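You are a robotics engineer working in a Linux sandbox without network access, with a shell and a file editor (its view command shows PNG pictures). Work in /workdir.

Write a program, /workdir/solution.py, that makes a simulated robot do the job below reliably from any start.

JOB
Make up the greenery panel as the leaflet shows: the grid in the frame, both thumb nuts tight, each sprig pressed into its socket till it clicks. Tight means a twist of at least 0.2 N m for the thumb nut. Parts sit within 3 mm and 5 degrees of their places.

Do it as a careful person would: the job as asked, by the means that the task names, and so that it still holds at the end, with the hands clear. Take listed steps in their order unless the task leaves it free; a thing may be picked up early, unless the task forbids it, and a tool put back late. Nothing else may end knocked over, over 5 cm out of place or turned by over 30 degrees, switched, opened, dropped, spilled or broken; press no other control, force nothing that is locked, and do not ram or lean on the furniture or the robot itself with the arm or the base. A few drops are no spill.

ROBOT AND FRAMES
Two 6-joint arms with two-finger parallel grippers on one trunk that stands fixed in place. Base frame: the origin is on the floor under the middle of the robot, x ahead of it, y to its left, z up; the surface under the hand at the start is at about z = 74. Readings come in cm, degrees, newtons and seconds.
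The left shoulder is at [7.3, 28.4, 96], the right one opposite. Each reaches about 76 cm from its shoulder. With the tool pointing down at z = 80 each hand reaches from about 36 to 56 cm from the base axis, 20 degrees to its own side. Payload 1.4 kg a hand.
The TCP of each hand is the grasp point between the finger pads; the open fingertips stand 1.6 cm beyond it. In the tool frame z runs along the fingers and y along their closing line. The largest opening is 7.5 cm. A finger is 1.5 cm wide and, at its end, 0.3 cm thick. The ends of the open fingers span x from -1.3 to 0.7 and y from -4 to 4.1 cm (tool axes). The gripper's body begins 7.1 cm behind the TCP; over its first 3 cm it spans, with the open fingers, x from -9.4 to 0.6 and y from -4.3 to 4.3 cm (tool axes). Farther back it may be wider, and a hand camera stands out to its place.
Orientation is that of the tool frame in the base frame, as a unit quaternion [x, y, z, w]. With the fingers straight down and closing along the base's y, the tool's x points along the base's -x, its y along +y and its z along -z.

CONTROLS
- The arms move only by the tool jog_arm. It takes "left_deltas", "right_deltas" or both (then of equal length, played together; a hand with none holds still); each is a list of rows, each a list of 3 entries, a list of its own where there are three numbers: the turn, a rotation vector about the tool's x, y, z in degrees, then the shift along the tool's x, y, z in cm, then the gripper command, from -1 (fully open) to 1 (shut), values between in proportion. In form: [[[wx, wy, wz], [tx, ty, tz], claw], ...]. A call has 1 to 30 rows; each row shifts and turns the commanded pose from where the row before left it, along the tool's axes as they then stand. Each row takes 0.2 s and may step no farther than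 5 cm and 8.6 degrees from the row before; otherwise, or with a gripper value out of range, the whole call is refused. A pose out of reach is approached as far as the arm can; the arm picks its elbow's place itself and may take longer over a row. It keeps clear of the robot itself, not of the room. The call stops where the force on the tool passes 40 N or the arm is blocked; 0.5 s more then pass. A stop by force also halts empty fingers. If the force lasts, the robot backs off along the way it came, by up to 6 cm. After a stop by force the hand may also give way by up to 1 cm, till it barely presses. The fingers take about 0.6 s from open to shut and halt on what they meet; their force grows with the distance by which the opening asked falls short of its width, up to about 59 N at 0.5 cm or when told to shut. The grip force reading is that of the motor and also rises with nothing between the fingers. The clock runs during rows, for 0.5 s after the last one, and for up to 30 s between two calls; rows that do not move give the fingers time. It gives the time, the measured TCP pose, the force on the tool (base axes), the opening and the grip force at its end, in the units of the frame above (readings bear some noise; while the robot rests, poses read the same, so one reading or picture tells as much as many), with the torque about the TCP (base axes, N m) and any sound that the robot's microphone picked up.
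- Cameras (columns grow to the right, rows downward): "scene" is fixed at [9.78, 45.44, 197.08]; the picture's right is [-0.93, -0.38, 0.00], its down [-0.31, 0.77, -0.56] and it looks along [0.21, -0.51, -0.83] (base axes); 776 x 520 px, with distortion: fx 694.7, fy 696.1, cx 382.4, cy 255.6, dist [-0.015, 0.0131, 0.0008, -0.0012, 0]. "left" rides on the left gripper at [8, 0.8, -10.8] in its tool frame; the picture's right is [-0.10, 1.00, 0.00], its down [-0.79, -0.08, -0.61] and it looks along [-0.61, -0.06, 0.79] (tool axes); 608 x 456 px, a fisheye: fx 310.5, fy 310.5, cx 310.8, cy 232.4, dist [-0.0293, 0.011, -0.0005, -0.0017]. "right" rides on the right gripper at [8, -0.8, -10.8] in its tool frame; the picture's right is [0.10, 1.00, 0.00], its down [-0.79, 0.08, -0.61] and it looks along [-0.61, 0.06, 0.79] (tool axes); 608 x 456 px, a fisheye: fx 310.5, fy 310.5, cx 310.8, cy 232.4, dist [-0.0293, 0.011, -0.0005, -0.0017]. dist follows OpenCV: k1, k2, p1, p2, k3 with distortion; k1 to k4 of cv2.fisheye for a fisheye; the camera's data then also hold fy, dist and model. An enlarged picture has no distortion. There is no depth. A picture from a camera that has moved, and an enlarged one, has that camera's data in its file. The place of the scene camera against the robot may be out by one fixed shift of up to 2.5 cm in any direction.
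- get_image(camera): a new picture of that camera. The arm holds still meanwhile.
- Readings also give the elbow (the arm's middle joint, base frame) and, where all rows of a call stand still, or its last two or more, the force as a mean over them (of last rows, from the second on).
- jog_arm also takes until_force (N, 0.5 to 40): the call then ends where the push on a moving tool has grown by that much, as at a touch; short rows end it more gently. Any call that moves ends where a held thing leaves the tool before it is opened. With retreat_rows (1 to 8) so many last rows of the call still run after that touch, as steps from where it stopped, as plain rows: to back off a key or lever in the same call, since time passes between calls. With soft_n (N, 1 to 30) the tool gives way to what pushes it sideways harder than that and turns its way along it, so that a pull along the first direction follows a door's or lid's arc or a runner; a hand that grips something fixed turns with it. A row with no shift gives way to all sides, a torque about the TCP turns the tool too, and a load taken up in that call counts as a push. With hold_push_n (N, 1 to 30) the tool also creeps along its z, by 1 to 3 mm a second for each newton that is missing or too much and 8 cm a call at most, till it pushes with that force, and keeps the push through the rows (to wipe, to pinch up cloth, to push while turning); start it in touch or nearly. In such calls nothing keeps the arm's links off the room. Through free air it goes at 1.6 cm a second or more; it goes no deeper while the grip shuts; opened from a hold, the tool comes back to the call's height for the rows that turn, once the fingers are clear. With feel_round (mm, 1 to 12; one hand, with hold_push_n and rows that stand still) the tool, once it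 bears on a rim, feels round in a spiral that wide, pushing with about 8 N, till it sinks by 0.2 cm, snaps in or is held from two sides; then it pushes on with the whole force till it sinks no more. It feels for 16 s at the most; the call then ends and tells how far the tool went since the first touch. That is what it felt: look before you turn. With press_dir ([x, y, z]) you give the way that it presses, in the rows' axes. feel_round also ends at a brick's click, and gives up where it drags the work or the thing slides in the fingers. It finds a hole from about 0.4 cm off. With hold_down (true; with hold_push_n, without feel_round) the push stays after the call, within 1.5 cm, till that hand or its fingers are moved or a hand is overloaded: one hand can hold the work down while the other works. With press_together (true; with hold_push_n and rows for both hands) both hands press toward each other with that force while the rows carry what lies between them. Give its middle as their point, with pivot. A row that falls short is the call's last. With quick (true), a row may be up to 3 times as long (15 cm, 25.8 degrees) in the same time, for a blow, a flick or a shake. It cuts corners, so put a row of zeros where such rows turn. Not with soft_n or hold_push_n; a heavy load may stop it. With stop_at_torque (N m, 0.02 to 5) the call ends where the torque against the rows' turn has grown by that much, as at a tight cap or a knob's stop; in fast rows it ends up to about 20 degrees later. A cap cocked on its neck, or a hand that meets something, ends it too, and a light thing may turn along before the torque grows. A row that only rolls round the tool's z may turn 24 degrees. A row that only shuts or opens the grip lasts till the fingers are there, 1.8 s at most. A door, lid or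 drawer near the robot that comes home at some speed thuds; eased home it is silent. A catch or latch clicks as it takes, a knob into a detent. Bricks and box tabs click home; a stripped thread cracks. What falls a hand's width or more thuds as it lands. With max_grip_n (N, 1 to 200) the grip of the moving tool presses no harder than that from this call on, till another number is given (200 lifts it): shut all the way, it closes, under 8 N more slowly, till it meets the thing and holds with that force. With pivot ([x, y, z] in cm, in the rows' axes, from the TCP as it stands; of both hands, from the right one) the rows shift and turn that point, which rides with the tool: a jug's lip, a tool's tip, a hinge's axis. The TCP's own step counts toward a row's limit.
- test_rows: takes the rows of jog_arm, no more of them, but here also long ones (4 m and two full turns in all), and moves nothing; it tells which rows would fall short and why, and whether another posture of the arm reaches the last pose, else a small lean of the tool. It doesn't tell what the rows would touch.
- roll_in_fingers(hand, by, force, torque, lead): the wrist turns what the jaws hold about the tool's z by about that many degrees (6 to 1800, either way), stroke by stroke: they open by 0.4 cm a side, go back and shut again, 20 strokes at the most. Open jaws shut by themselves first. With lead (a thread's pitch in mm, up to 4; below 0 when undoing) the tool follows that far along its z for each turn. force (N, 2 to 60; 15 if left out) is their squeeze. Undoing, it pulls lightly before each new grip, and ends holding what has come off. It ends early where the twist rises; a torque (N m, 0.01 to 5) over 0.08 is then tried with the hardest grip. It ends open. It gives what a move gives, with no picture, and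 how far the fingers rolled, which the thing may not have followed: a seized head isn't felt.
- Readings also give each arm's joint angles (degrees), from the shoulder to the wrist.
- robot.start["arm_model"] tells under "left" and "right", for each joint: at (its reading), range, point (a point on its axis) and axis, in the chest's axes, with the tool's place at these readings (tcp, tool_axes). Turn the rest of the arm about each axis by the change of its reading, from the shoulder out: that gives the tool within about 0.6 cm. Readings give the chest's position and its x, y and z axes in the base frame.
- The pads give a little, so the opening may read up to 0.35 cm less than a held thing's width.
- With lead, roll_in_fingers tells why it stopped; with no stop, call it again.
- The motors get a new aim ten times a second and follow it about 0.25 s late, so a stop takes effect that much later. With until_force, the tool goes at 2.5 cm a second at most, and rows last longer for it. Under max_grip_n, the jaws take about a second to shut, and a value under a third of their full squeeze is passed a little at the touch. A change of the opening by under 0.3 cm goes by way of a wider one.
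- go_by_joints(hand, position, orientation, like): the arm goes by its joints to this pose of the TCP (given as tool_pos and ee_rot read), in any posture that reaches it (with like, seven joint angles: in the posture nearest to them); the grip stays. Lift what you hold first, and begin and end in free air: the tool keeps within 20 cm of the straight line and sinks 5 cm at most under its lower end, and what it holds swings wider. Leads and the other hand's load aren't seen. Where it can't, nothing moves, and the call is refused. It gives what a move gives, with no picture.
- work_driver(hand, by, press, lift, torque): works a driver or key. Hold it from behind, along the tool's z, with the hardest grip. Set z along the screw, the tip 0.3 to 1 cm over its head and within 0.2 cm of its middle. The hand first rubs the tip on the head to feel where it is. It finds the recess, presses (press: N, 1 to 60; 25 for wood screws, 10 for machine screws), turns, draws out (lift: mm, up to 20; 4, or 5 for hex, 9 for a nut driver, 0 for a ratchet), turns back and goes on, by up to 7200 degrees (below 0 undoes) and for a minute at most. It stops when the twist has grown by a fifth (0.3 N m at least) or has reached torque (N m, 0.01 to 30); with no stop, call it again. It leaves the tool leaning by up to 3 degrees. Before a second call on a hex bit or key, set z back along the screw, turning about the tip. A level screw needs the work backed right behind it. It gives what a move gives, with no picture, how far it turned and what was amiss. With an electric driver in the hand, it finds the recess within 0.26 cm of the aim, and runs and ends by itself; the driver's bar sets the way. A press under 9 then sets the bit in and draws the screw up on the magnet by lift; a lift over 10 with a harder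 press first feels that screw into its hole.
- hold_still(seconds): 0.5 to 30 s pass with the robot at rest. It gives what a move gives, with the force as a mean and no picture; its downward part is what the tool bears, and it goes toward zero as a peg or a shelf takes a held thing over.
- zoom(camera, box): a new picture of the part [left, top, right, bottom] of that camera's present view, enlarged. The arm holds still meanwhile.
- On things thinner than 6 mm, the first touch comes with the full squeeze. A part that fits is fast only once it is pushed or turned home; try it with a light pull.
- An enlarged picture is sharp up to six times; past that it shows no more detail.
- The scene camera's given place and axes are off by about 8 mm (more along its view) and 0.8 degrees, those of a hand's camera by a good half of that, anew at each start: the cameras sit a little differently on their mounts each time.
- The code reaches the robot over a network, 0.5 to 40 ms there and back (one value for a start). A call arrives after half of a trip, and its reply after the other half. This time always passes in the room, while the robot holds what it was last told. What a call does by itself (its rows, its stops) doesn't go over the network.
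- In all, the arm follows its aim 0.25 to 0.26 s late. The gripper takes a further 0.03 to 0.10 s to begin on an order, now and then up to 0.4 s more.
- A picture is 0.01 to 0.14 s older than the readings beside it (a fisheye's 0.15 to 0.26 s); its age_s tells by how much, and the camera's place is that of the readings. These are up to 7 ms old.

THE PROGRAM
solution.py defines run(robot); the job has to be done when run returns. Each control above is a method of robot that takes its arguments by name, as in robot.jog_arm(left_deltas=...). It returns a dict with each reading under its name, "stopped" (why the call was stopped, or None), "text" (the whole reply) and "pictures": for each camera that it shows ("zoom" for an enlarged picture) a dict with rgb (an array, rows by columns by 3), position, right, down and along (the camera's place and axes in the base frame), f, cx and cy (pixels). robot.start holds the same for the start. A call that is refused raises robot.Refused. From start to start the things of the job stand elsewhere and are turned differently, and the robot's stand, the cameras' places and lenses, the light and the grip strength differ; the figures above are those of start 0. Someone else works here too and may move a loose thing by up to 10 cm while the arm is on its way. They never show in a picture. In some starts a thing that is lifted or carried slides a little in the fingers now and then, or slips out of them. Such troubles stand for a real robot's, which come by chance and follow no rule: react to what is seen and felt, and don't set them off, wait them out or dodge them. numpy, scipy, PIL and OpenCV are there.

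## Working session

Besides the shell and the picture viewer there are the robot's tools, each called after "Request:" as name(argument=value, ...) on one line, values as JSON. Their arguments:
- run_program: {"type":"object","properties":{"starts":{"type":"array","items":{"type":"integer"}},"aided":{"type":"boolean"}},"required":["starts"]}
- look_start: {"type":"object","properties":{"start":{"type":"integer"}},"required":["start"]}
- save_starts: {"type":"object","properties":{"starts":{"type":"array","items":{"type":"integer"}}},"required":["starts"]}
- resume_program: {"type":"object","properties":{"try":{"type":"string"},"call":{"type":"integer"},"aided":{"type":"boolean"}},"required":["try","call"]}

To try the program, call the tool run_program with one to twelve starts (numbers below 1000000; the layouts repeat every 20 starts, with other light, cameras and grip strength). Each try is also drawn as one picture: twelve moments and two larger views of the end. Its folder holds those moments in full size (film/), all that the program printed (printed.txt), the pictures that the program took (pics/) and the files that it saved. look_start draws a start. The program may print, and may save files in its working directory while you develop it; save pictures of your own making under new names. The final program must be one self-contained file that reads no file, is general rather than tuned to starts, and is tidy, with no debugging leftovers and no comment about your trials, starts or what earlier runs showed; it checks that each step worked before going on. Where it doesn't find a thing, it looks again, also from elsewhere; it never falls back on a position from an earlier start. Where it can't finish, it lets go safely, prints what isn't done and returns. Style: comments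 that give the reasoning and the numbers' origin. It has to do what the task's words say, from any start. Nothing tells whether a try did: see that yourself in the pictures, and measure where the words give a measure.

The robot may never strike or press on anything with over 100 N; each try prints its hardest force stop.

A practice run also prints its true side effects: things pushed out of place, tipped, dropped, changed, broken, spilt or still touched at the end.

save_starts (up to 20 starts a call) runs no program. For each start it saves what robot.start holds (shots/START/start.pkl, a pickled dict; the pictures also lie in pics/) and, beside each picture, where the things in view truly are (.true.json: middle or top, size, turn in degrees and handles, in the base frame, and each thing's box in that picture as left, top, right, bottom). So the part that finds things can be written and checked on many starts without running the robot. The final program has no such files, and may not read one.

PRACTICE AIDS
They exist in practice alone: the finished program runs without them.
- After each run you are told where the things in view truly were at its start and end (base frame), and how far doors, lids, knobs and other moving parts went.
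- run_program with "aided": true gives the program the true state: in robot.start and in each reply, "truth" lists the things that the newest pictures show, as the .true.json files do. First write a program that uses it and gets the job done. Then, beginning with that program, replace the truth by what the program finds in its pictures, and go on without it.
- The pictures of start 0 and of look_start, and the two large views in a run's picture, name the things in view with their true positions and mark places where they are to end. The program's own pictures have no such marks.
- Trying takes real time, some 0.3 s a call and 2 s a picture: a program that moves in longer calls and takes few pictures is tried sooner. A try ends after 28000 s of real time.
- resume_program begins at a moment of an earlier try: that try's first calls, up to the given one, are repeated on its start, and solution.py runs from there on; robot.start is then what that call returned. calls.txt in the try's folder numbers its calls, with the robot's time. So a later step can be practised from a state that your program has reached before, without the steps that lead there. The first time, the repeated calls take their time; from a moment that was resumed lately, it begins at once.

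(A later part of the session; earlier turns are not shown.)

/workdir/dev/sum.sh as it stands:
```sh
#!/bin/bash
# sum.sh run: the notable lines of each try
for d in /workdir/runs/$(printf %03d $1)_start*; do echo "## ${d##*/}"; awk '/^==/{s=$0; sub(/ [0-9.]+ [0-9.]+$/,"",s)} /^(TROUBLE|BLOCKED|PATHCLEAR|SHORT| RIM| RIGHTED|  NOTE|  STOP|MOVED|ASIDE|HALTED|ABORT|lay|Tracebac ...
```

Request:
run_program(starts=[123,124,125,130,131,132,133,134,135,136])

```text
start 123: the program ran to its end; ended at 636 s after 342 calls; force stops 0; side effects: none; picture: runs/045_start123/film.png
truly, at the start (base frame, cm): lattice grid middle [47.7, 7.2, 74.9], turned 1.0 degrees; thumb nut middle [39.6, -9.7, 75.0], turned -117.0 degrees; thumb nut middle [28.8, -33.5, 75.0], turned -34.0 degrees; boxwood sprig middle [44.2, -64.9, 76.7], turned -80.0 degrees; purple flower sprig middle [37.6, -46.9, 76.2], turned 36.0 degrees; yellow grass sprig middle [30.8, -47.0, 76.7], turned -117.0 degrees; boxwood sprig middle [29.7, -39.6, 76.7], turned 114.0 degrees; yellow grass sprig middle [62.5, -63.4, 76.7], turned 127.0 degrees; white flower sprig middle [34.8, -20.9, 76.7], turned -107.0 degrees; yellow grass sprig middle [70.1, -54.7, 76.7], turned -46.0 degrees; boxwood sprig middle [30.0, -27.8, 76.7], turned 99.0 degrees; yellow grass sprig middle [42.5, -56.3, 77.1], turned -90.0 degrees; purple flower sprig middle [37.7, -63.3, 76.7], turned 95.0 degrees; boxwood sprig middle [28.7, -62.3, 76.7], turned -160.0 degrees; wall frame middle [49.2, -28.0, 75.3], turned -90.0 degrees; sprig holder middle [45.2, -53.0, 74.8], turned -90.0 degrees
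truly, at the end (base frame, cm): lattice grid middle [49.3, -28.1, 75.8], turned -91.0 degrees; thumb nut middle [49.3, -16.9, 76.7], turned -31.0 degrees; thumb nut middle [49.1, -39.3, 76.7], turned -12.0 degrees; boxwood sprig middle [44.2, -64.9, 76.7], turned -80.0 degrees; purple flower sprig middle [37.6, -46.9, 76.2], turned 36.0 degrees; yellow grass sprig middle [30.8, -47.0, 76.7], turned -117.0 degrees; boxwood sprig middle [29.7, -39.6, 76.7], turned 114.0 degrees; yellow grass sprig middle [62.5, -63.4, 76.7], turned 127.0 degrees; white flower sprig middle [34.8, -20.9, 76.7], turned -107.0 degrees; yellow grass sprig middle [70.1, -54.7, 76.7], turned -46.0 degrees; boxwood sprig middle [30.0, -27.8, 76.7], turned 99.0 degrees; yellow grass sprig middle [42.5, -56.3, 77.1], turned -90.0 degrees; purple flower sprig middle [37.7, -63.3, 76.7], turned 95.0 degrees; boxwood sprig middle [28.7, -62.3, 76.7], turned -160.0 degrees; brown box right back ear middle [31.5, 46.0, 74.1], turned to 0.0 degrees (shut 90.0, open 0.0); brown box right lid wing middle [32.5, 34.9, 74.1], turned to 0.0 degrees (shut 90.0, open 0.0)
truly, parts that move: brown box lid flap turns from 90 (shut) to 0 (open) degrees: 0 at the start, 0 to 0 on the way, 0 at the end; brown box right lid wing turns from 90 (shut) to 0 (open) degrees: 0 at the start, 0 to 0 on the way, 0 at the end; brown box lid turns from 90 (shut) to 0 (open) degrees: 0 at the start, 0 to 0 on the way, 0 at the end; brown box back wall turns from 90 (shut) to 0 (open) degrees: -0 at the start, -0 to -0 on the way, -0 at the end; brown box right side turns from 90 (shut) to 0 (open) degrees: -0 at the start, -0 to -0 on the way, -0 at the end; brown box right back ear turns from 90 (shut) to 0 (open) degrees: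 0 at the start, 0 to 0 on the way, 0 at the end
The panel is made up.

start 124: the program ran to its end; ended at 647 s after 332 calls; force stops 0; side effects: none; picture: runs/045_start124/film.png
truly, at the start (base frame, cm): lattice grid middle [47.8, 20.0, 74.9], turned -2.0 degrees; thumb nut middle [27.7, 4.4, 75.0], turned -120.0 degrees; thumb nut middle [28.7, -15.1, 75.0], turned 155.0 degrees; boxwood sprig middle [32.1, -36.3, 77.1], turned -90.0 degrees; purple flower sprig middle [42.9, -29.7, 77.1], turned -90.0 degrees; yellow grass sprig middle [24.3, -38.0, 76.7], turned -32.0 degrees; boxwood sprig middle [48.3, -36.3, 77.1], turned -90.0 degrees; yellow grass sprig middle [31.9, -26.4, 76.7], turned 3.0 degrees; white flower sprig middle [23.5, -23.0, 76.7], turned -16.0 degrees; yellow grass sprig middle [57.0, -36.0, 76.7], turned 29.0 degrees; boxwood sprig middle [34.7, -45.3, 76.7], turned 178.0 degrees; yellow grass sprig middle [37.5, -36.3, 77.1], turned -90.0 degrees; purple flower sprig middle [46.5, -43.8, 76.7], turned -71.0 degrees; boxwood sprig middle [48.3, -29.7, 77.1], turned -90.0 degrees; sprig holder middle [40.2, -33.0, 74.8], turned -90.0 degrees; wall frame middle [44.2, -8.0, 75.3], turned -90.0 degrees
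truly, at the end (base frame, cm): lattice grid middle [44.2, -8.0, 75.8], turned 89.0 degrees; thumb nut middle [44.3, 3.2, 76.7], turned -52.0 degrees; thumb nut middle [44.1, -19.2, 76.7], turned -132.0 degrees; boxwood sprig middle [32.1, -36.3, 77.1], turned -90.0 degrees; purple flower sprig middle [42.9, -29.7, 77.1], turned -90.0 degrees; yellow grass sprig middle [24.3, -38.0, 76.7], turned -32.0 degrees; boxwood sprig middle [48.3, -36.3, 77.1], turned -90.0 degrees; yellow grass sprig middle [31.9, -26.4, 76.7], turned 3.0 degrees; white flower sprig middle [23.5, -23.0, 76.7], turned -16.0 degrees; yellow grass sprig middle [57.0, -36.0, 76.7], turned 29.0 degrees; boxwood sprig middle [34.7, -45.3, 76.7], turned 178.0 degrees; yellow grass sprig middle [37.5, -36.3, 77.1], turned -90.0 degrees; purple flower sprig middle [46.5, -43.8, 76.7], turned -71.0 degrees; boxwood sprig middle [48.3, -29.7, 77.1], turned -90.0 degrees; purple tier middle [30.7, -55.0, 76.5], turned -90.0 degrees; brown box right lid wing middle [27.5, 54.9, 74.1], turned to 0.0 degrees (shut 90.0, open 0.0)
truly, parts that move: brown box lid flap turns from 90 (shut) to 0 (open) degrees: 0 at the start, 0 to 0 on the way, 0 at the end; brown box right lid wing turns from 90 (shut) to 0 (open) degrees: 0 at the start, 0 to 0 on the way, 0 at the end
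The panel is made up.

start 125: the program ran to its end; ended at 1412 s after 930 calls; force stops 0; side effects: none; picture: runs/045_start125/film.png
truly, at the start (base frame, cm): lattice grid middle [40.8, 16.5, 74.9], turned -1.0 degrees; thumb nut middle [24.3, 3.8, 75.0], turned 56.0 degrees; thumb nut middle [26.3, -12.1, 75.0], turned -153.0 degrees; boxwood sprig middle [32.1, -41.3, 77.1], turned -90.0 degrees; purple flower sprig middle [27.9, -19.9, 76.7], turned 27.0 degrees; yellow grass sprig middle [27.0, -49.9, 76.7], turned -20.0 degrees; boxwood sprig middle [62.0, -45.2, 76.7], turned 88.0 degrees; yellow grass sprig middle [42.7, -43.6, 76.7], turned -54.0 degrees; white flower sprig middle [37.5, -34.7, 77.1], turned -90.0 degrees; yellow grass sprig middle [56.5, -36.2, 76.7], turned 168.0 degrees; boxwood sprig middle [24.0, -29.7, 76.7], turned 170.0 degrees; yellow grass sprig middle [34.1, -49.7, 76.7], turned 66.0 degrees; purple flower sprig middle [32.1, -34.7, 77.1], turned -90.0 degrees; boxwood sprig middle [44.9, -32.1, 76.7], turned -112.0 degrees; sprig holder middle [40.2, -38.0, 74.8], turned -90.0 degrees; wall frame middle [44.2, -13.0, 75.3], turned -90.0 degrees
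truly, at the end (base frame, cm): lattice grid middle [44.1, -12.9, 75.8], turned -90.0 degrees; thumb nut middle [44.1, -1.7, 76.7], turned -4.0 degrees; thumb nut middle [44.1, -24.1, 76.7], turned 23.0 degrees; boxwood sprig middle [38.3, -23.1, 78.3], turned 20.0 degrees; purple flower sprig middle [50.0, -9.5, 78.3], turned 87.0 degrees; yellow grass sprig middle [50.0, -16.3, 78.3], turned 129.0 degrees; boxwood sprig middle [50.1, -23.1, 78.3], turned 118.0 degrees; yellow grass sprig middle [44.1, -19.7, 78.3], turned 84.0 degrees; white flower sprig middle [44.1, -12.9, 78.3], turned -140.0 degrees; yellow grass sprig middle [38.2, -9.5, 78.3], turned -133.0 degrees; boxwood sprig middle [38.2, -2.7, 78.3], turned -110.0 degrees; yellow grass sprig middle [44.1, -6.1, 78.3], turned -114.0 degrees; purple flower sprig middle [38.2, -16.3, 78.3], turned 61.0 degrees; boxwood sprig middle [50.0, -2.7, 78.3], turned 28.0 degrees; brown box right lid wing middle [27.5, 49.9, 74.1], turned to 0.0 degrees (shut 90.0, open 0.0); brown box lid flap middle [37.2, 40.0, 74.1], turned to 0.0 degrees (shut 90.0, open 0.0)
truly, parts that move: brown box lid flap turns from 90 (shut) to 0 (open) degrees: 0 at the start, 0 to 0 on the way, 0 at the end; brown box lid turns from 90 (shut) to 0 (open) degrees: 0 at the start, 0 to 0 on the way, 0 at the end; brown box right lid wing turns from 90 (shut) to 0 (open) degrees: 0 at the start, 0 to 0 on the way, 0 at the end
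thumb nut 1: what the right hand held has slipped out
thumb nut 1: the nut went down beside its stud
The panel is made up.

start 130: the program ran to its end; ended at 874 s after 480 calls; force stops 0; side effects: none; picture: runs/045_start130/film.png
truly, at the start (base frame, cm): lattice grid middle [43.7, 23.2, 74.9], turned 128.0 degrees; thumb nut middle [36.0, -13.5, 75.0], turned -134.0 degrees; thumb nut middle [31.0, 1.2, 75.0], turned 153.0 degrees; boxwood sprig middle [37.1, -36.3, 77.1], turned -90.0 degrees; purple flower sprig middle [31.5, -23.3, 76.7], turned 9.0 degrees; yellow grass sprig middle [43.4, -44.7, 76.7], turned -101.0 degrees; boxwood sprig middle [53.3, -36.3, 77.1], turned -90.0 degrees; yellow grass sprig middle [50.9, -26.1, 76.0], turned 68.0 degrees; white flower sprig middle [42.5, -29.7, 77.1], turned -90.0 degrees; yellow grass sprig middle [58.7, -29.7, 77.1], turned -90.0 degrees; boxwood sprig middle [27.5, -30.9, 76.7], turned -121.0 degrees; yellow grass sprig middle [42.5, -36.3, 77.1], turned -90.0 degrees; purple flower sprig middle [55.0, -43.5, 76.7], turned 142.0 degrees; boxwood sprig middle [65.1, -34.4, 76.7], turned -109.0 degrees; sprig holder middle [45.2, -33.0, 74.8], turned -90.0 degrees; wall frame middle [49.2, -8.0, 75.3], turned -90.0 degrees
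truly, at the end (base frame, cm): lattice grid middle [49.3, -7.9, 75.8], turned 90.0 degrees; thumb nut middle [49.2, -19.2, 76.7], turned 86.0 degrees; thumb nut middle [49.3, 3.2, 76.7], turned -146.0 degrees; boxwood sprig middle [37.1, -36.3, 77.1], turned -90.0 degrees; purple flower sprig middle [31.5, -23.3, 76.7], turned 9.0 degrees; yellow grass sprig middle [43.4, -44.7, 76.7], turned -101.0 degrees; boxwood sprig middle [53.3, -36.3, 77.1], turned -90.0 degrees; yellow grass sprig middle [50.9, -26.1, 76.0], turned 68.0 degrees; white flower sprig middle [42.5, -29.7, 77.1], turned -90.0 degrees; yellow grass sprig middle [58.7, -29.7, 77.1], turned -90.0 degrees; boxwood sprig middle [27.5, -30.9, 76.7], turned -121.0 degrees; yellow grass sprig middle [42.5, -36.3, 77.1], turned -90.0 degrees; purple flower sprig middle [55.0, -43.5, 76.7], turned 142.0 degrees; boxwood sprig middle [65.1, -34.4, 76.7], turned -109.0 degrees; brown box right lid wing middle [32.5, 54.9, 74.1], turned to 0.0 degrees (shut 90.0, open 0.0); purple tier middle [35.7, -55.0, 76.5], turned -90.0 degrees
truly, parts that move: brown box lid flap turns from 90 (shut) to 0 (open) degrees: 0 at the start, 0 to 0 on the way, 0 at the end; brown box right lid wing turns from 90 (shut) to 0 (open) degrees: 0 at the start, 0 to 0 on the way, 0 at the end
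thumb nut 1: dropped on purpose
thumb nut 2: dropped on purpose
The panel is made up.

start 131: the program ran to its end; ended at 881 s after 506 calls; force stops 0; side effects: none; picture: runs/045_start131/film.png
truly, at the start (base frame, cm): lattice grid middle [45.6, 4.0, 74.9], turned 134.0 degrees; thumb nut middle [25.4, -14.1, 75.0], turned -124.0 degrees; thumb nut middle [62.8, -43.4, 75.0], turned 126.0 degrees; boxwood sprig middle [32.1, -58.8, 76.7], turned -109.0 degrees; purple flower sprig middle [61.4, -66.6, 76.7], turned -63.0 degrees; yellow grass sprig middle [32.7, -20.0, 76.7], turned 53.0 degrees; boxwood sprig middle [53.3, -56.3, 77.1], turned -90.0 degrees; yellow grass sprig middle [32.5, -41.2, 76.7], turned -96.0 degrees; white flower sprig middle [53.9, -65.0, 76.7], turned 26.0 degrees; yellow grass sprig middle [65.2, -57.0, 76.7], turned 37.0 degrees; boxwood sprig middle [46.9, -64.4, 76.7], turned -96.0 degrees; yellow grass sprig middle [42.5, -56.3, 77.1], turned -90.0 degrees; purple flower sprig middle [30.1, -28.3, 76.7], turned 74.0 degrees; boxwood sprig middle [39.0, -45.9, 76.2], turned 145.0 degrees; sprig holder middle [45.2, -53.0, 74.8], turned -90.0 degrees; wall frame middle [49.2, -28.0, 75.3], turned -90.0 degrees
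truly, at the end (base frame, cm): lattice grid middle [49.2, -28.0, 75.8], turned -90.0 degrees; thumb nut middle [49.3, -16.8, 76.7], turned -102.0 degrees; thumb nut middle [49.1, -39.2, 76.7], turned 126.0 degrees; boxwood sprig middle [32.1, -58.8, 76.7], turned -109.0 degrees; purple flower sprig middle [61.4, -66.6, 76.7], turned -63.0 degrees; yellow grass sprig middle [32.7, -20.0, 76.7], turned 53.0 degrees; boxwood sprig middle [53.3, -56.3, 77.1], turned -90.0 degrees; yellow grass sprig middle [32.5, -41.2, 76.7], turned -96.0 degrees; white flower sprig middle [53.9, -65.0, 76.7], turned 26.0 degrees; yellow grass sprig middle [65.2, -57.0, 76.7], turned 37.0 degrees; boxwood sprig middle [46.9, -64.4, 76.7], turned -96.0 degrees; yellow grass sprig middle [42.5, -56.3, 77.1], turned -90.0 degrees; purple flower sprig middle [30.1, -28.3, 76.7], turned 74.0 degrees; boxwood sprig middle [39.0, -45.9, 76.2], turned 145.0 degrees; brown box right back ear middle [31.5, 46.0, 74.1], turned to 0.0 degrees (shut 90.0, open 0.0); brown box right lid wing middle [32.5, 34.9, 74.1], turned to 0.0 degrees (shut 90.0, open 0.0)
truly, parts that move: brown box lid flap turns from 90 (shut) to 0 (open) degrees: 0 at the start, 0 to 0 on the way, 0 at the end; brown box right lid wing turns from 90 (shut) to 0 (open) degrees: 0 at the start, 0 to 0 on the way, 0 at the end; brown box lid turns from 90 (shut) to 0 (open) degrees: 0 at the start, 0 to 0 on the way, 0 at the end; brown box back wall turns from 90 (shut) to 0 (open) degrees: -0 at the start, -0 to -0 on the way, -0 at the end; brown box right side turns from 90 (shut) to 0 (open) degrees: -0 at the start, -0 to -0 on the way, -0 at the end; brown box right back ear turns from 90 (shut) to 0 (open) degrees: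 0 at the start, 0 to 0 on the way, 0 at the end
the grid in the frame: the grid slipped in the fingers
thumb nut 1: dropped on purpose
thumb nut 2: dropped on purpose
The panel is made up.

start 132: the program ran to its end; ended at 1019 s after 586 calls; force stops 0; side effects: none; picture: runs/045_start132/film.png
truly, at the start (base frame, cm): lattice grid middle [41.6, 8.7, 74.9], turned -29.0 degrees; thumb nut middle [35.8, -21.7, 75.0], turned -166.0 degrees; thumb nut middle [41.9, -9.6, 75.0], turned -95.0 degrees; boxwood sprig middle [63.9, -42.7, 76.7], turned -23.0 degrees; purple flower sprig middle [30.0, -21.3, 76.7], turned 2.0 degrees; yellow grass sprig middle [26.0, -39.5, 76.7], turned -128.0 degrees; boxwood sprig middle [44.4, -62.7, 76.7], turned 180.0 degrees; yellow grass sprig middle [51.3, -66.0, 76.7], turned 52.0 degrees; white flower sprig middle [62.8, -33.4, 76.7], turned -171.0 degrees; yellow grass sprig middle [33.0, -63.7, 76.7], turned 94.0 degrees; boxwood sprig middle [33.5, -41.9, 76.7], turned -152.0 degrees; yellow grass sprig middle [28.7, -54.7, 76.7], turned -135.0 degrees; purple flower sprig middle [65.6, -64.1, 76.7], turned -155.0 degrees; boxwood sprig middle [68.0, -55.3, 76.7], turned -139.0 degrees; sprig holder middle [45.2, -53.0, 74.8], turned -90.0 degrees; wall frame middle [49.2, -28.0, 75.3], turned -90.0 degrees
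truly, at the end (base frame, cm): lattice grid middle [49.1, -27.9, 75.8], turned -90.0 degrees; thumb nut middle [49.1, -39.1, 76.7], turned -49.0 degrees; thumb nut middle [49.1, -16.7, 76.7], turned 23.0 degrees; boxwood sprig middle [63.9, -42.7, 76.7], turned -23.0 degrees; purple flower sprig middle [30.0, -21.3, 76.7], turned 2.0 degrees; yellow grass sprig middle [26.0, -39.5, 76.7], turned -128.0 degrees; boxwood sprig middle [44.4, -62.7, 76.7], turned 180.0 degrees; yellow grass sprig middle [51.3, -66.0, 76.7], turned 52.0 degrees; white flower sprig middle [62.8, -33.4, 76.7], turned -171.0 degrees; yellow grass sprig middle [33.0, -63.7, 76.7], turned 94.0 degrees; boxwood sprig middle [33.5, -41.9, 76.7], turned -152.0 degrees; yellow grass sprig middle [28.7, -54.7, 76.7], turned -135.0 degrees; purple flower sprig middle [65.6, -64.1, 76.7], turned -155.0 degrees; boxwood sprig middle [68.0, -55.3, 76.7], turned -139.0 degrees; brown box right back ear middle [31.5, 46.0, 74.1], turned to 0.0 degrees (shut 90.0, open 0.0); brown box right lid wing middle [32.5, 34.9, 74.1], turned to 0.0 degrees (shut 90.0, open 0.0)
truly, parts that move: brown box lid flap turns from 90 (shut) to 0 (open) degrees: 0 at the start, 0 to 0 on the way, 0 at the end; brown box right lid wing turns from 90 (shut) to 0 (open) degrees: 0 at the start, 0 to 0 on the way, 0 at the end; brown box lid turns from 90 (shut) to 0 (open) degrees: 0 at the start, 0 to 0 on the way, 0 at the end; brown box right side turns from 90 (shut) to 0 (open) degrees: -0 at the start, -0 to -0 on the way, -0 at the end; brown box right back ear turns from 90 (shut) to 0 (open) degrees: 0 at the start, 0 to 0 on the way, 0 at the end
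thumb nut 1: dropped on purpose
thumb nut 2: dropped on purpose
The panel is made up.

start 133: the program ran to its end; ended at 982 s after 593 calls; force stops 0; side effects: none; picture: runs/045_start133/film.png
truly, at the start (base frame, cm): lattice grid middle [47.9, 8.0, 74.9], turned -5.0 degrees; thumb nut middle [29.4, -30.6, 75.0], turned -27.0 degrees; thumb nut middle [30.3, -7.3, 75.0], turned -119.0 degrees; boxwood sprig middle [32.1, -51.3, 77.1], turned -90.0 degrees; purple flower sprig middle [36.7, -58.4, 76.7], turned -52.0 degrees; yellow grass sprig middle [55.1, -53.6, 76.7], turned -22.0 degrees; boxwood sprig middle [56.1, -44.4, 76.7], turned 102.0 degrees; yellow grass sprig middle [27.5, -58.9, 76.7], turned 57.0 degrees; white flower sprig middle [39.4, -42.1, 76.7], turned -101.0 degrees; yellow grass sprig middle [55.1, -60.7, 76.7], turned 21.0 degrees; boxwood sprig middle [26.4, -22.6, 76.7], turned -55.0 degrees; yellow grass sprig middle [37.5, -51.3, 77.1], turned -90.0 degrees; purple flower sprig middle [30.1, -42.3, 76.7], turned -5.0 degrees; boxwood sprig middle [58.4, -32.7, 76.7], turned 111.0 degrees; purple tier middle [30.7, -70.0, 76.5], turned -90.0 degrees; drawer divider middle [43.2, -70.0, 76.1], turned -90.0 degrees
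truly, at the end (base frame, cm): lattice grid middle [44.3, -23.0, 75.8], turned -91.0 degrees; thumb nut middle [44.1, -34.2, 76.7], turned 42.0 degrees; thumb nut middle [44.3, -11.9, 76.7], turned 167.0 degrees; boxwood sprig middle [32.1, -51.3, 77.1], turned -90.0 degrees; purple flower sprig middle [36.7, -58.4, 76.7], turned -52.0 degrees; yellow grass sprig middle [55.1, -53.6, 76.7], turned -22.0 degrees; boxwood sprig middle [56.1, -44.4, 76.7], turned 102.0 degrees; yellow grass sprig middle [27.5, -58.9, 76.7], turned 57.0 degrees; white flower sprig middle [39.4, -42.1, 76.7], turned -101.0 degrees; yellow grass sprig middle [55.1, -60.7, 76.7], turned 21.0 degrees; boxwood sprig middle [26.4, -22.6, 76.7], turned -55.0 degrees; yellow grass sprig middle [37.5, -51.3, 77.1], turned -90.0 degrees; purple flower sprig middle [30.1, -42.3, 76.7], turned -5.0 degrees; boxwood sprig middle [58.4, -32.7, 76.7], turned 111.0 degrees; brown box right lid wing middle [27.5, 39.9, 74.1], turned to 0.0 degrees (shut 90.0, open 0.0); brown box right back ear middle [26.5, 51.0, 74.1], turned to 0.0 degrees (shut 90.0, open 0.0)
truly, parts that move: brown box lid flap turns from 90 (shut) to 0 (open) degrees: 0 at the start, 0 to 0 on the way, 0 at the end; brown box right lid wing turns from 90 (shut) to 0 (open) degrees: 0 at the start, 0 to 0 on the way, 0 at the end; brown box lid turns from 90 (shut) to 0 (open) degrees: 0 at the start, 0 to 0 on the way, 0 at the end; brown box back wall turns from 90 (shut) to 0 (open) degrees: -0 at the start, -0 to -0 on the way, -0 at the end; brown box right back ear turns from 90 (shut) to 0 (open) degrees: 0 at the start, 0 to 0 on the way, 0 at the end
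thumb nut 1: dropped on purpose
thumb nut 2: dropped on purpose
The panel is made up.

start 134: the program ran to its end; ended at 993 s after 577 calls; force stops 0; side effects: none; picture: runs/045_start134/film.png
truly, at the start (base frame, cm): lattice grid middle [46.1, 26.2, 74.9], turned -106.0 degrees; thumb nut middle [30.0, 1.8, 75.0], turned 99.0 degrees; thumb nut middle [34.8, 7.7, 75.0], turned 103.0 degrees; boxwood sprig middle [53.3, -45.2, 76.7], turned -82.0 degrees; purple flower sprig middle [51.7, -26.6, 75.7], turned 117.0 degrees; yellow grass sprig middle [28.2, -22.7, 76.7], turned -20.0 degrees; boxwood sprig middle [61.4, -42.3, 76.7], turned -100.0 degrees; yellow grass sprig middle [44.5, -38.6, 76.7], turned -98.0 degrees; white flower sprig middle [30.8, -44.8, 76.7], turned 70.0 degrees; yellow grass sprig middle [73.9, -34.4, 76.7], turned -168.0 degrees; boxwood sprig middle [31.7, -36.3, 77.1], turned -90.0 degrees; yellow grass sprig middle [44.4, -44.9, 76.7], turned -97.0 degrees; purple flower sprig middle [38.8, -27.1, 76.7], turned -46.0 degrees; boxwood sprig middle [59.9, -27.2, 76.7], turned -50.0 degrees; purple tier middle [35.7, -55.0, 76.5], turned -90.0 degrees; yellow tier middle [35.7, -70.0, 76.5], turned -90.0 degrees
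truly, at the end (base frame, cm): lattice grid middle [49.3, -8.0, 75.8], turned -90.0 degrees; thumb nut middle [49.3, 3.3, 76.7], turned -149.0 degrees; thumb nut middle [49.2, -19.1, 76.7], turned -145.0 degrees; boxwood sprig middle [53.3, -45.2, 76.7], turned -82.0 degrees; purple flower sprig middle [51.7, -26.6, 75.7], turned 117.0 degrees; yellow grass sprig middle [28.2, -22.7, 76.7], turned -20.0 degrees; boxwood sprig middle [61.4, -42.3, 76.7], turned -100.0 degrees; yellow grass sprig middle [44.5, -38.6, 76.7], turned -98.0 degrees; white flower sprig middle [30.8, -44.8, 76.7], turned 70.0 degrees; yellow grass sprig middle [73.9, -34.4, 76.7], turned -168.0 degrees; boxwood sprig middle [31.7, -36.3, 77.1], turned -90.0 degrees; yellow grass sprig middle [44.4, -44.9, 76.7], turned -97.0 degrees; purple flower sprig middle [38.8, -27.1, 76.7], turned -46.0 degrees; boxwood sprig middle [59.9, -27.2, 76.7], turned -50.0 degrees; brown box right lid wing middle [32.5, 54.9, 74.1], turned to 0.0 degrees (shut 90.0, open 0.0); purple tier middle [35.7, -55.0, 76.5], turned -90.0 degrees
truly, parts that move: brown box right lid wing turns from 90 (shut) to 0 (open) degrees: 0 at the start, 0 to 0 on the way, 0 at the end; brown box lid flap turns from 90 (shut) to 0 (open) degrees: 0 at the start, 0 to 0 on the way, 0 at the end
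thumb nut 1: dropped on purpose
thumb nut 2: dropped on purpose
thumb nut 2: the nut is not on its stud
The panel is made up.

start 135: the program ran to its end; ended at 1216 s after 711 calls; force stops 0; side effects: none; picture: runs/045_start135/film.png
truly, at the start (base frame, cm): lattice grid middle [42.5, 7.4, 74.9], turned -88.0 degrees; thumb nut middle [24.4, -31.5, 75.0], turned 4.0 degrees; thumb nut middle [39.4, -9.3, 75.0], turned -143.0 degrees; boxwood sprig middle [33.8, -62.0, 76.7], turned 179.0 degrees; purple flower sprig middle [37.9, -49.7, 77.1], turned -90.0 degrees; yellow grass sprig middle [23.9, -21.1, 76.7], turned -119.0 degrees; boxwood sprig middle [62.1, -49.6, 76.7], turned 94.0 degrees; yellow grass sprig middle [39.9, -64.7, 76.7], turned -2.0 degrees; white flower sprig middle [21.2, -62.9, 76.7], turned -13.0 degrees; yellow grass sprig middle [59.5, -57.8, 76.7], turned -12.0 degrees; boxwood sprig middle [21.7, -56.3, 77.1], turned -90.0 degrees; yellow grass sprig middle [17.5, -48.3, 76.7], turned -150.0 degrees; purple flower sprig middle [27.1, -49.7, 77.1], turned -90.0 degrees; boxwood sprig middle [21.0, -37.6, 76.7], turned 108.0 degrees; wall frame middle [39.2, -28.0, 75.3], turned -90.0 degrees; sprig holder middle [35.2, -53.0, 74.8], turned -90.0 degrees
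truly, at the end (base frame, cm): lattice grid middle [39.2, -28.1, 75.8], turned -90.0 degrees; thumb nut middle [39.2, -39.3, 76.7], turned 178.0 degrees; thumb nut middle [39.2, -16.9, 76.7], turned -159.0 degrees; boxwood sprig middle [33.8, -62.0, 76.7], turned 179.0 degrees; purple flower sprig middle [37.9, -49.7, 77.1], turned -90.0 degrees; yellow grass sprig middle [23.9, -21.1, 76.7], turned -119.0 degrees; boxwood sprig middle [62.1, -49.6, 76.7], turned 94.0 degrees; yellow grass sprig middle [39.9, -64.7, 76.7], turned -2.0 degrees; white flower sprig middle [21.2, -62.9, 76.7], turned -13.0 degrees; yellow grass sprig middle [59.5, -57.8, 76.7], turned -12.0 degrees; boxwood sprig middle [21.7, -56.3, 77.1], turned -90.0 degrees; yellow grass sprig middle [17.5, -48.3, 76.7], turned -150.0 degrees; purple flower sprig middle [27.1, -49.7, 77.1], turned -90.0 degrees; boxwood sprig middle [21.0, -37.6, 76.7], turned 108.0 degrees; brown box right back ear middle [21.5, 46.0, 74.1], turned to 0.0 degrees (shut 90.0, open 0.0); brown box right lid wing middle [22.5, 34.9, 74.1], turned to 0.0 degrees (shut 90.0, open 0.0)
truly, parts that move: brown box lid flap turns from 90 (shut) to 0 (open) degrees: 0 at the start, 0 to 0 on the way, 0 at the end; brown box lid turns from 90 (shut) to 0 (open) degrees: 0 at the start, 0 to 0 on the way, 0 at the end; brown box left lid wing turns from 90 (shut) to 0 (open) degrees: 0 at the start, 0 to 0 on the way, 0 at the end; brown box right back ear turns from 90 (shut) to 0 (open) degrees: 0 at the start, 0 to 0 on the way, 0 at the end; brown box right lid wing turns from 90 (shut) to 0 (open) degrees: 0 at the start, 0 to 0 on the way, 0 at the end
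thumb nut 1: dropped on purpose
thumb nut 2: dropped on purpose
thumb nut 2: the nut is not on its stud
The panel is made up.

start 136: the program ran to its end; ended at 731 s after 407 calls; force stops 0; side effects: none; picture: runs/045_start136/film.png
truly, at the start (base frame, cm): lattice grid middle [52.7, 32.7, 74.9], turned 76.0 degrees; thumb nut middle [31.6, 13.1, 75.0], turned 62.0 degrees; thumb nut middle [31.4, -14.4, 75.0], turned 23.0 degrees; boxwood sprig middle [37.4, -30.5, 77.1], turned -91.0 degrees; purple flower sprig middle [42.9, -24.0, 77.1], turned 111.0 degrees; yellow grass sprig middle [52.6, -38.8, 76.7], turned 43.0 degrees; boxwood sprig middle [53.5, -30.9, 77.1], turned -91.0 degrees; yellow grass sprig middle [67.7, -34.2, 76.7], turned 42.0 degrees; white flower sprig middle [35.8, -19.4, 76.8], turned -100.0 degrees; yellow grass sprig middle [59.1, -24.4, 77.1], turned -91.0 degrees; boxwood sprig middle [44.1, -36.6, 76.7], turned 101.0 degrees; yellow grass sprig middle [35.7, -38.2, 76.7], turned 60.0 degrees; purple flower sprig middle [63.4, -7.0, 76.7], turned -79.0 degrees; boxwood sprig middle [53.7, -24.3, 77.1], turned -91.0 degrees; sprig holder middle [45.5, -27.4, 74.8], turned -91.0 degrees; wall frame middle [49.2, -3.0, 75.3], turned -90.0 degrees
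truly, at the end (base frame, cm): lattice grid middle [49.3, -3.0, 75.8], turned 89.0 degrees; thumb nut middle [49.3, 8.2, 76.7], turned 171.0 degrees; thumb nut middle [49.1, -14.2, 76.7], turned 154.0 degrees; boxwood sprig middle [37.4, -30.5, 77.1], turned -91.0 degrees; purple flower sprig middle [42.9, -24.0, 77.1], turned 111.0 degrees; yellow grass sprig middle [52.6, -38.8, 76.7], turned 43.0 degrees; boxwood sprig middle [53.5, -30.9, 77.1], turned -91.0 degrees; yellow grass sprig middle [67.7, -34.2, 76.7], turned 42.0 degrees; white flower sprig middle [36.1, -20.9, 76.7], turned -103.0 degrees; yellow grass sprig middle [59.1, -24.4, 77.1], turned -91.0 degrees; boxwood sprig middle [44.1, -36.6, 76.7], turned 101.0 degrees; yellow grass sprig middle [35.7, -38.2, 76.7], turned 60.0 degrees; purple flower sprig middle [63.4, -7.0, 76.7], turned -79.0 degrees; boxwood sprig middle [53.7, -24.3, 77.1], turned -91.0 degrees; purple tier middle [35.7, -50.0, 76.5], turned -90.0 degrees; brown box right lid wing middle [32.5, 59.9, 74.1], turned to 0.0 degrees (shut 90.0, open 0.0)
truly, parts that move: brown box lid flap turns from 90 (shut) to 0 (open) degrees: 0 at the start, 0 to 0 on the way, 0 at the end; brown box right lid wing turns from 90 (shut) to 0 (open) degrees: 0 at the start, 0 to 0 on the way, 0 at the end
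thumb nut 1: dropped on purpose
thumb nut 2: dropped on purpose
The panel is made up.
```

```bash
cd /workdir; cp -r src dev/src_045; dev/sum.sh 45; wc src/*.py
```

```text
## 045_start123
## 045_start124
## 045_start125
== thumb nut 1: < STOP 123 stopped in row 9 (right hand): the held thing left the tool; the commanded pose is now the measured one> <TROUBLE what the right hand held has slipped out>
== thumb nut 1: MOVED RIM <TROUBLE the nut went down beside its stud> lay
## 045_start130
== thumb nut 1: <TROUBLE dropped on purpose>
== thumb nut 2: <TROUBLE dropped on purpose>
== thumb nut 2: MOVED
## 045_start131
== the grid in the frame: <TROUBLE the grid slipped in the fingers>
== thumb nut 1: <TROUBLE dropped on purpose>
== thumb nut 2: <TROUBLE dropped on purpose>
== thumb nut 2: MOVED lay <SHORT [38.53 -5.98 83.05] [37.59 -6.05 79.64] [ 43.06 21.12 137.52 -21.33 109.18 32.14] [ 43.15 17.76 130.08 -7.77 112.75 24.> lay
## 045_start132
== thumb nut 1: <TROUBLE dropped on purpose>
== thumb nut 1: RIM
== thumb nut 2: <TROUBLE dropped on purpose>
== thumb nut 2: MOVED lay MOVED lay RIM
## 045_start133
== thumb nut 1: <TROUBLE dropped on purpose>
== thumb nut 1: MOVED
== thumb nut 2: <TROUBLE dropped on purpose>
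== thumb nut 2: MOVED lay <SHORT [33.57 3.52 84.23] [33.89 2.91 81.01] [ 50.43 49.99 69.97 69.32 76.16 -108.44] [ 50.49 42.31 76.89 65.91 > lay
## 045_start134
== thumb nut 1: MOVED <TROUBLE dropped on purpose>
== thumb nut 2: <TROUBLE dropped on purpose>
== thumb nut 2: MOVED <TROUBLE the nut is not on its stud>
== thumb nut 2: MOVED lay
## 045_start135
== thumb nut 1: MOVED <TROUBLE dropped on purpose>
== thumb nut 1: MOVED lay lay
== thumb nut 2: <TROUBLE dropped on purpose>
== thumb nut 2: lay < NOTE 510 right hand out of reach, approached as far as the arm can: row 1 (row 1: the arm can't take that pose from this posture> <TROUBLE the nut is not on its stud>
== thumb nut 2: MOVED lay <SHORT [35.01 -0.74 82.69] [34.76 -0.4 81.2 ] [ 55.43 22.09 125.94 -8.05 118.75 36.74] [ 53.56 21.26 125.02 -2.22 119.16 33.>
## 045_start136
== thumb nut 1: <TROUBLE dropped on purpose>
== thumb nut 1: MOVED
== thumb nut 2: <TROUBLE dropped on purpose>
    16    198   1012 src/00_doc.py
   119    383   2920 src/10_core.py
    46    393   2495 src/20_parts.py
   113    756   5169 src/30_kin.py
   164    958   7729 src/40_pic.py
   392   2757  19789 src/50_fit.py
   266   1504  12766 src/60_arm.py
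   191   1381  10721 src/70_world.py
   193   1190   9968 src/80_cell.py
   465   3132  25674 src/85_handle.py
   405   2200  19992 src/90_job.py
  2370  14852 118235 total
```

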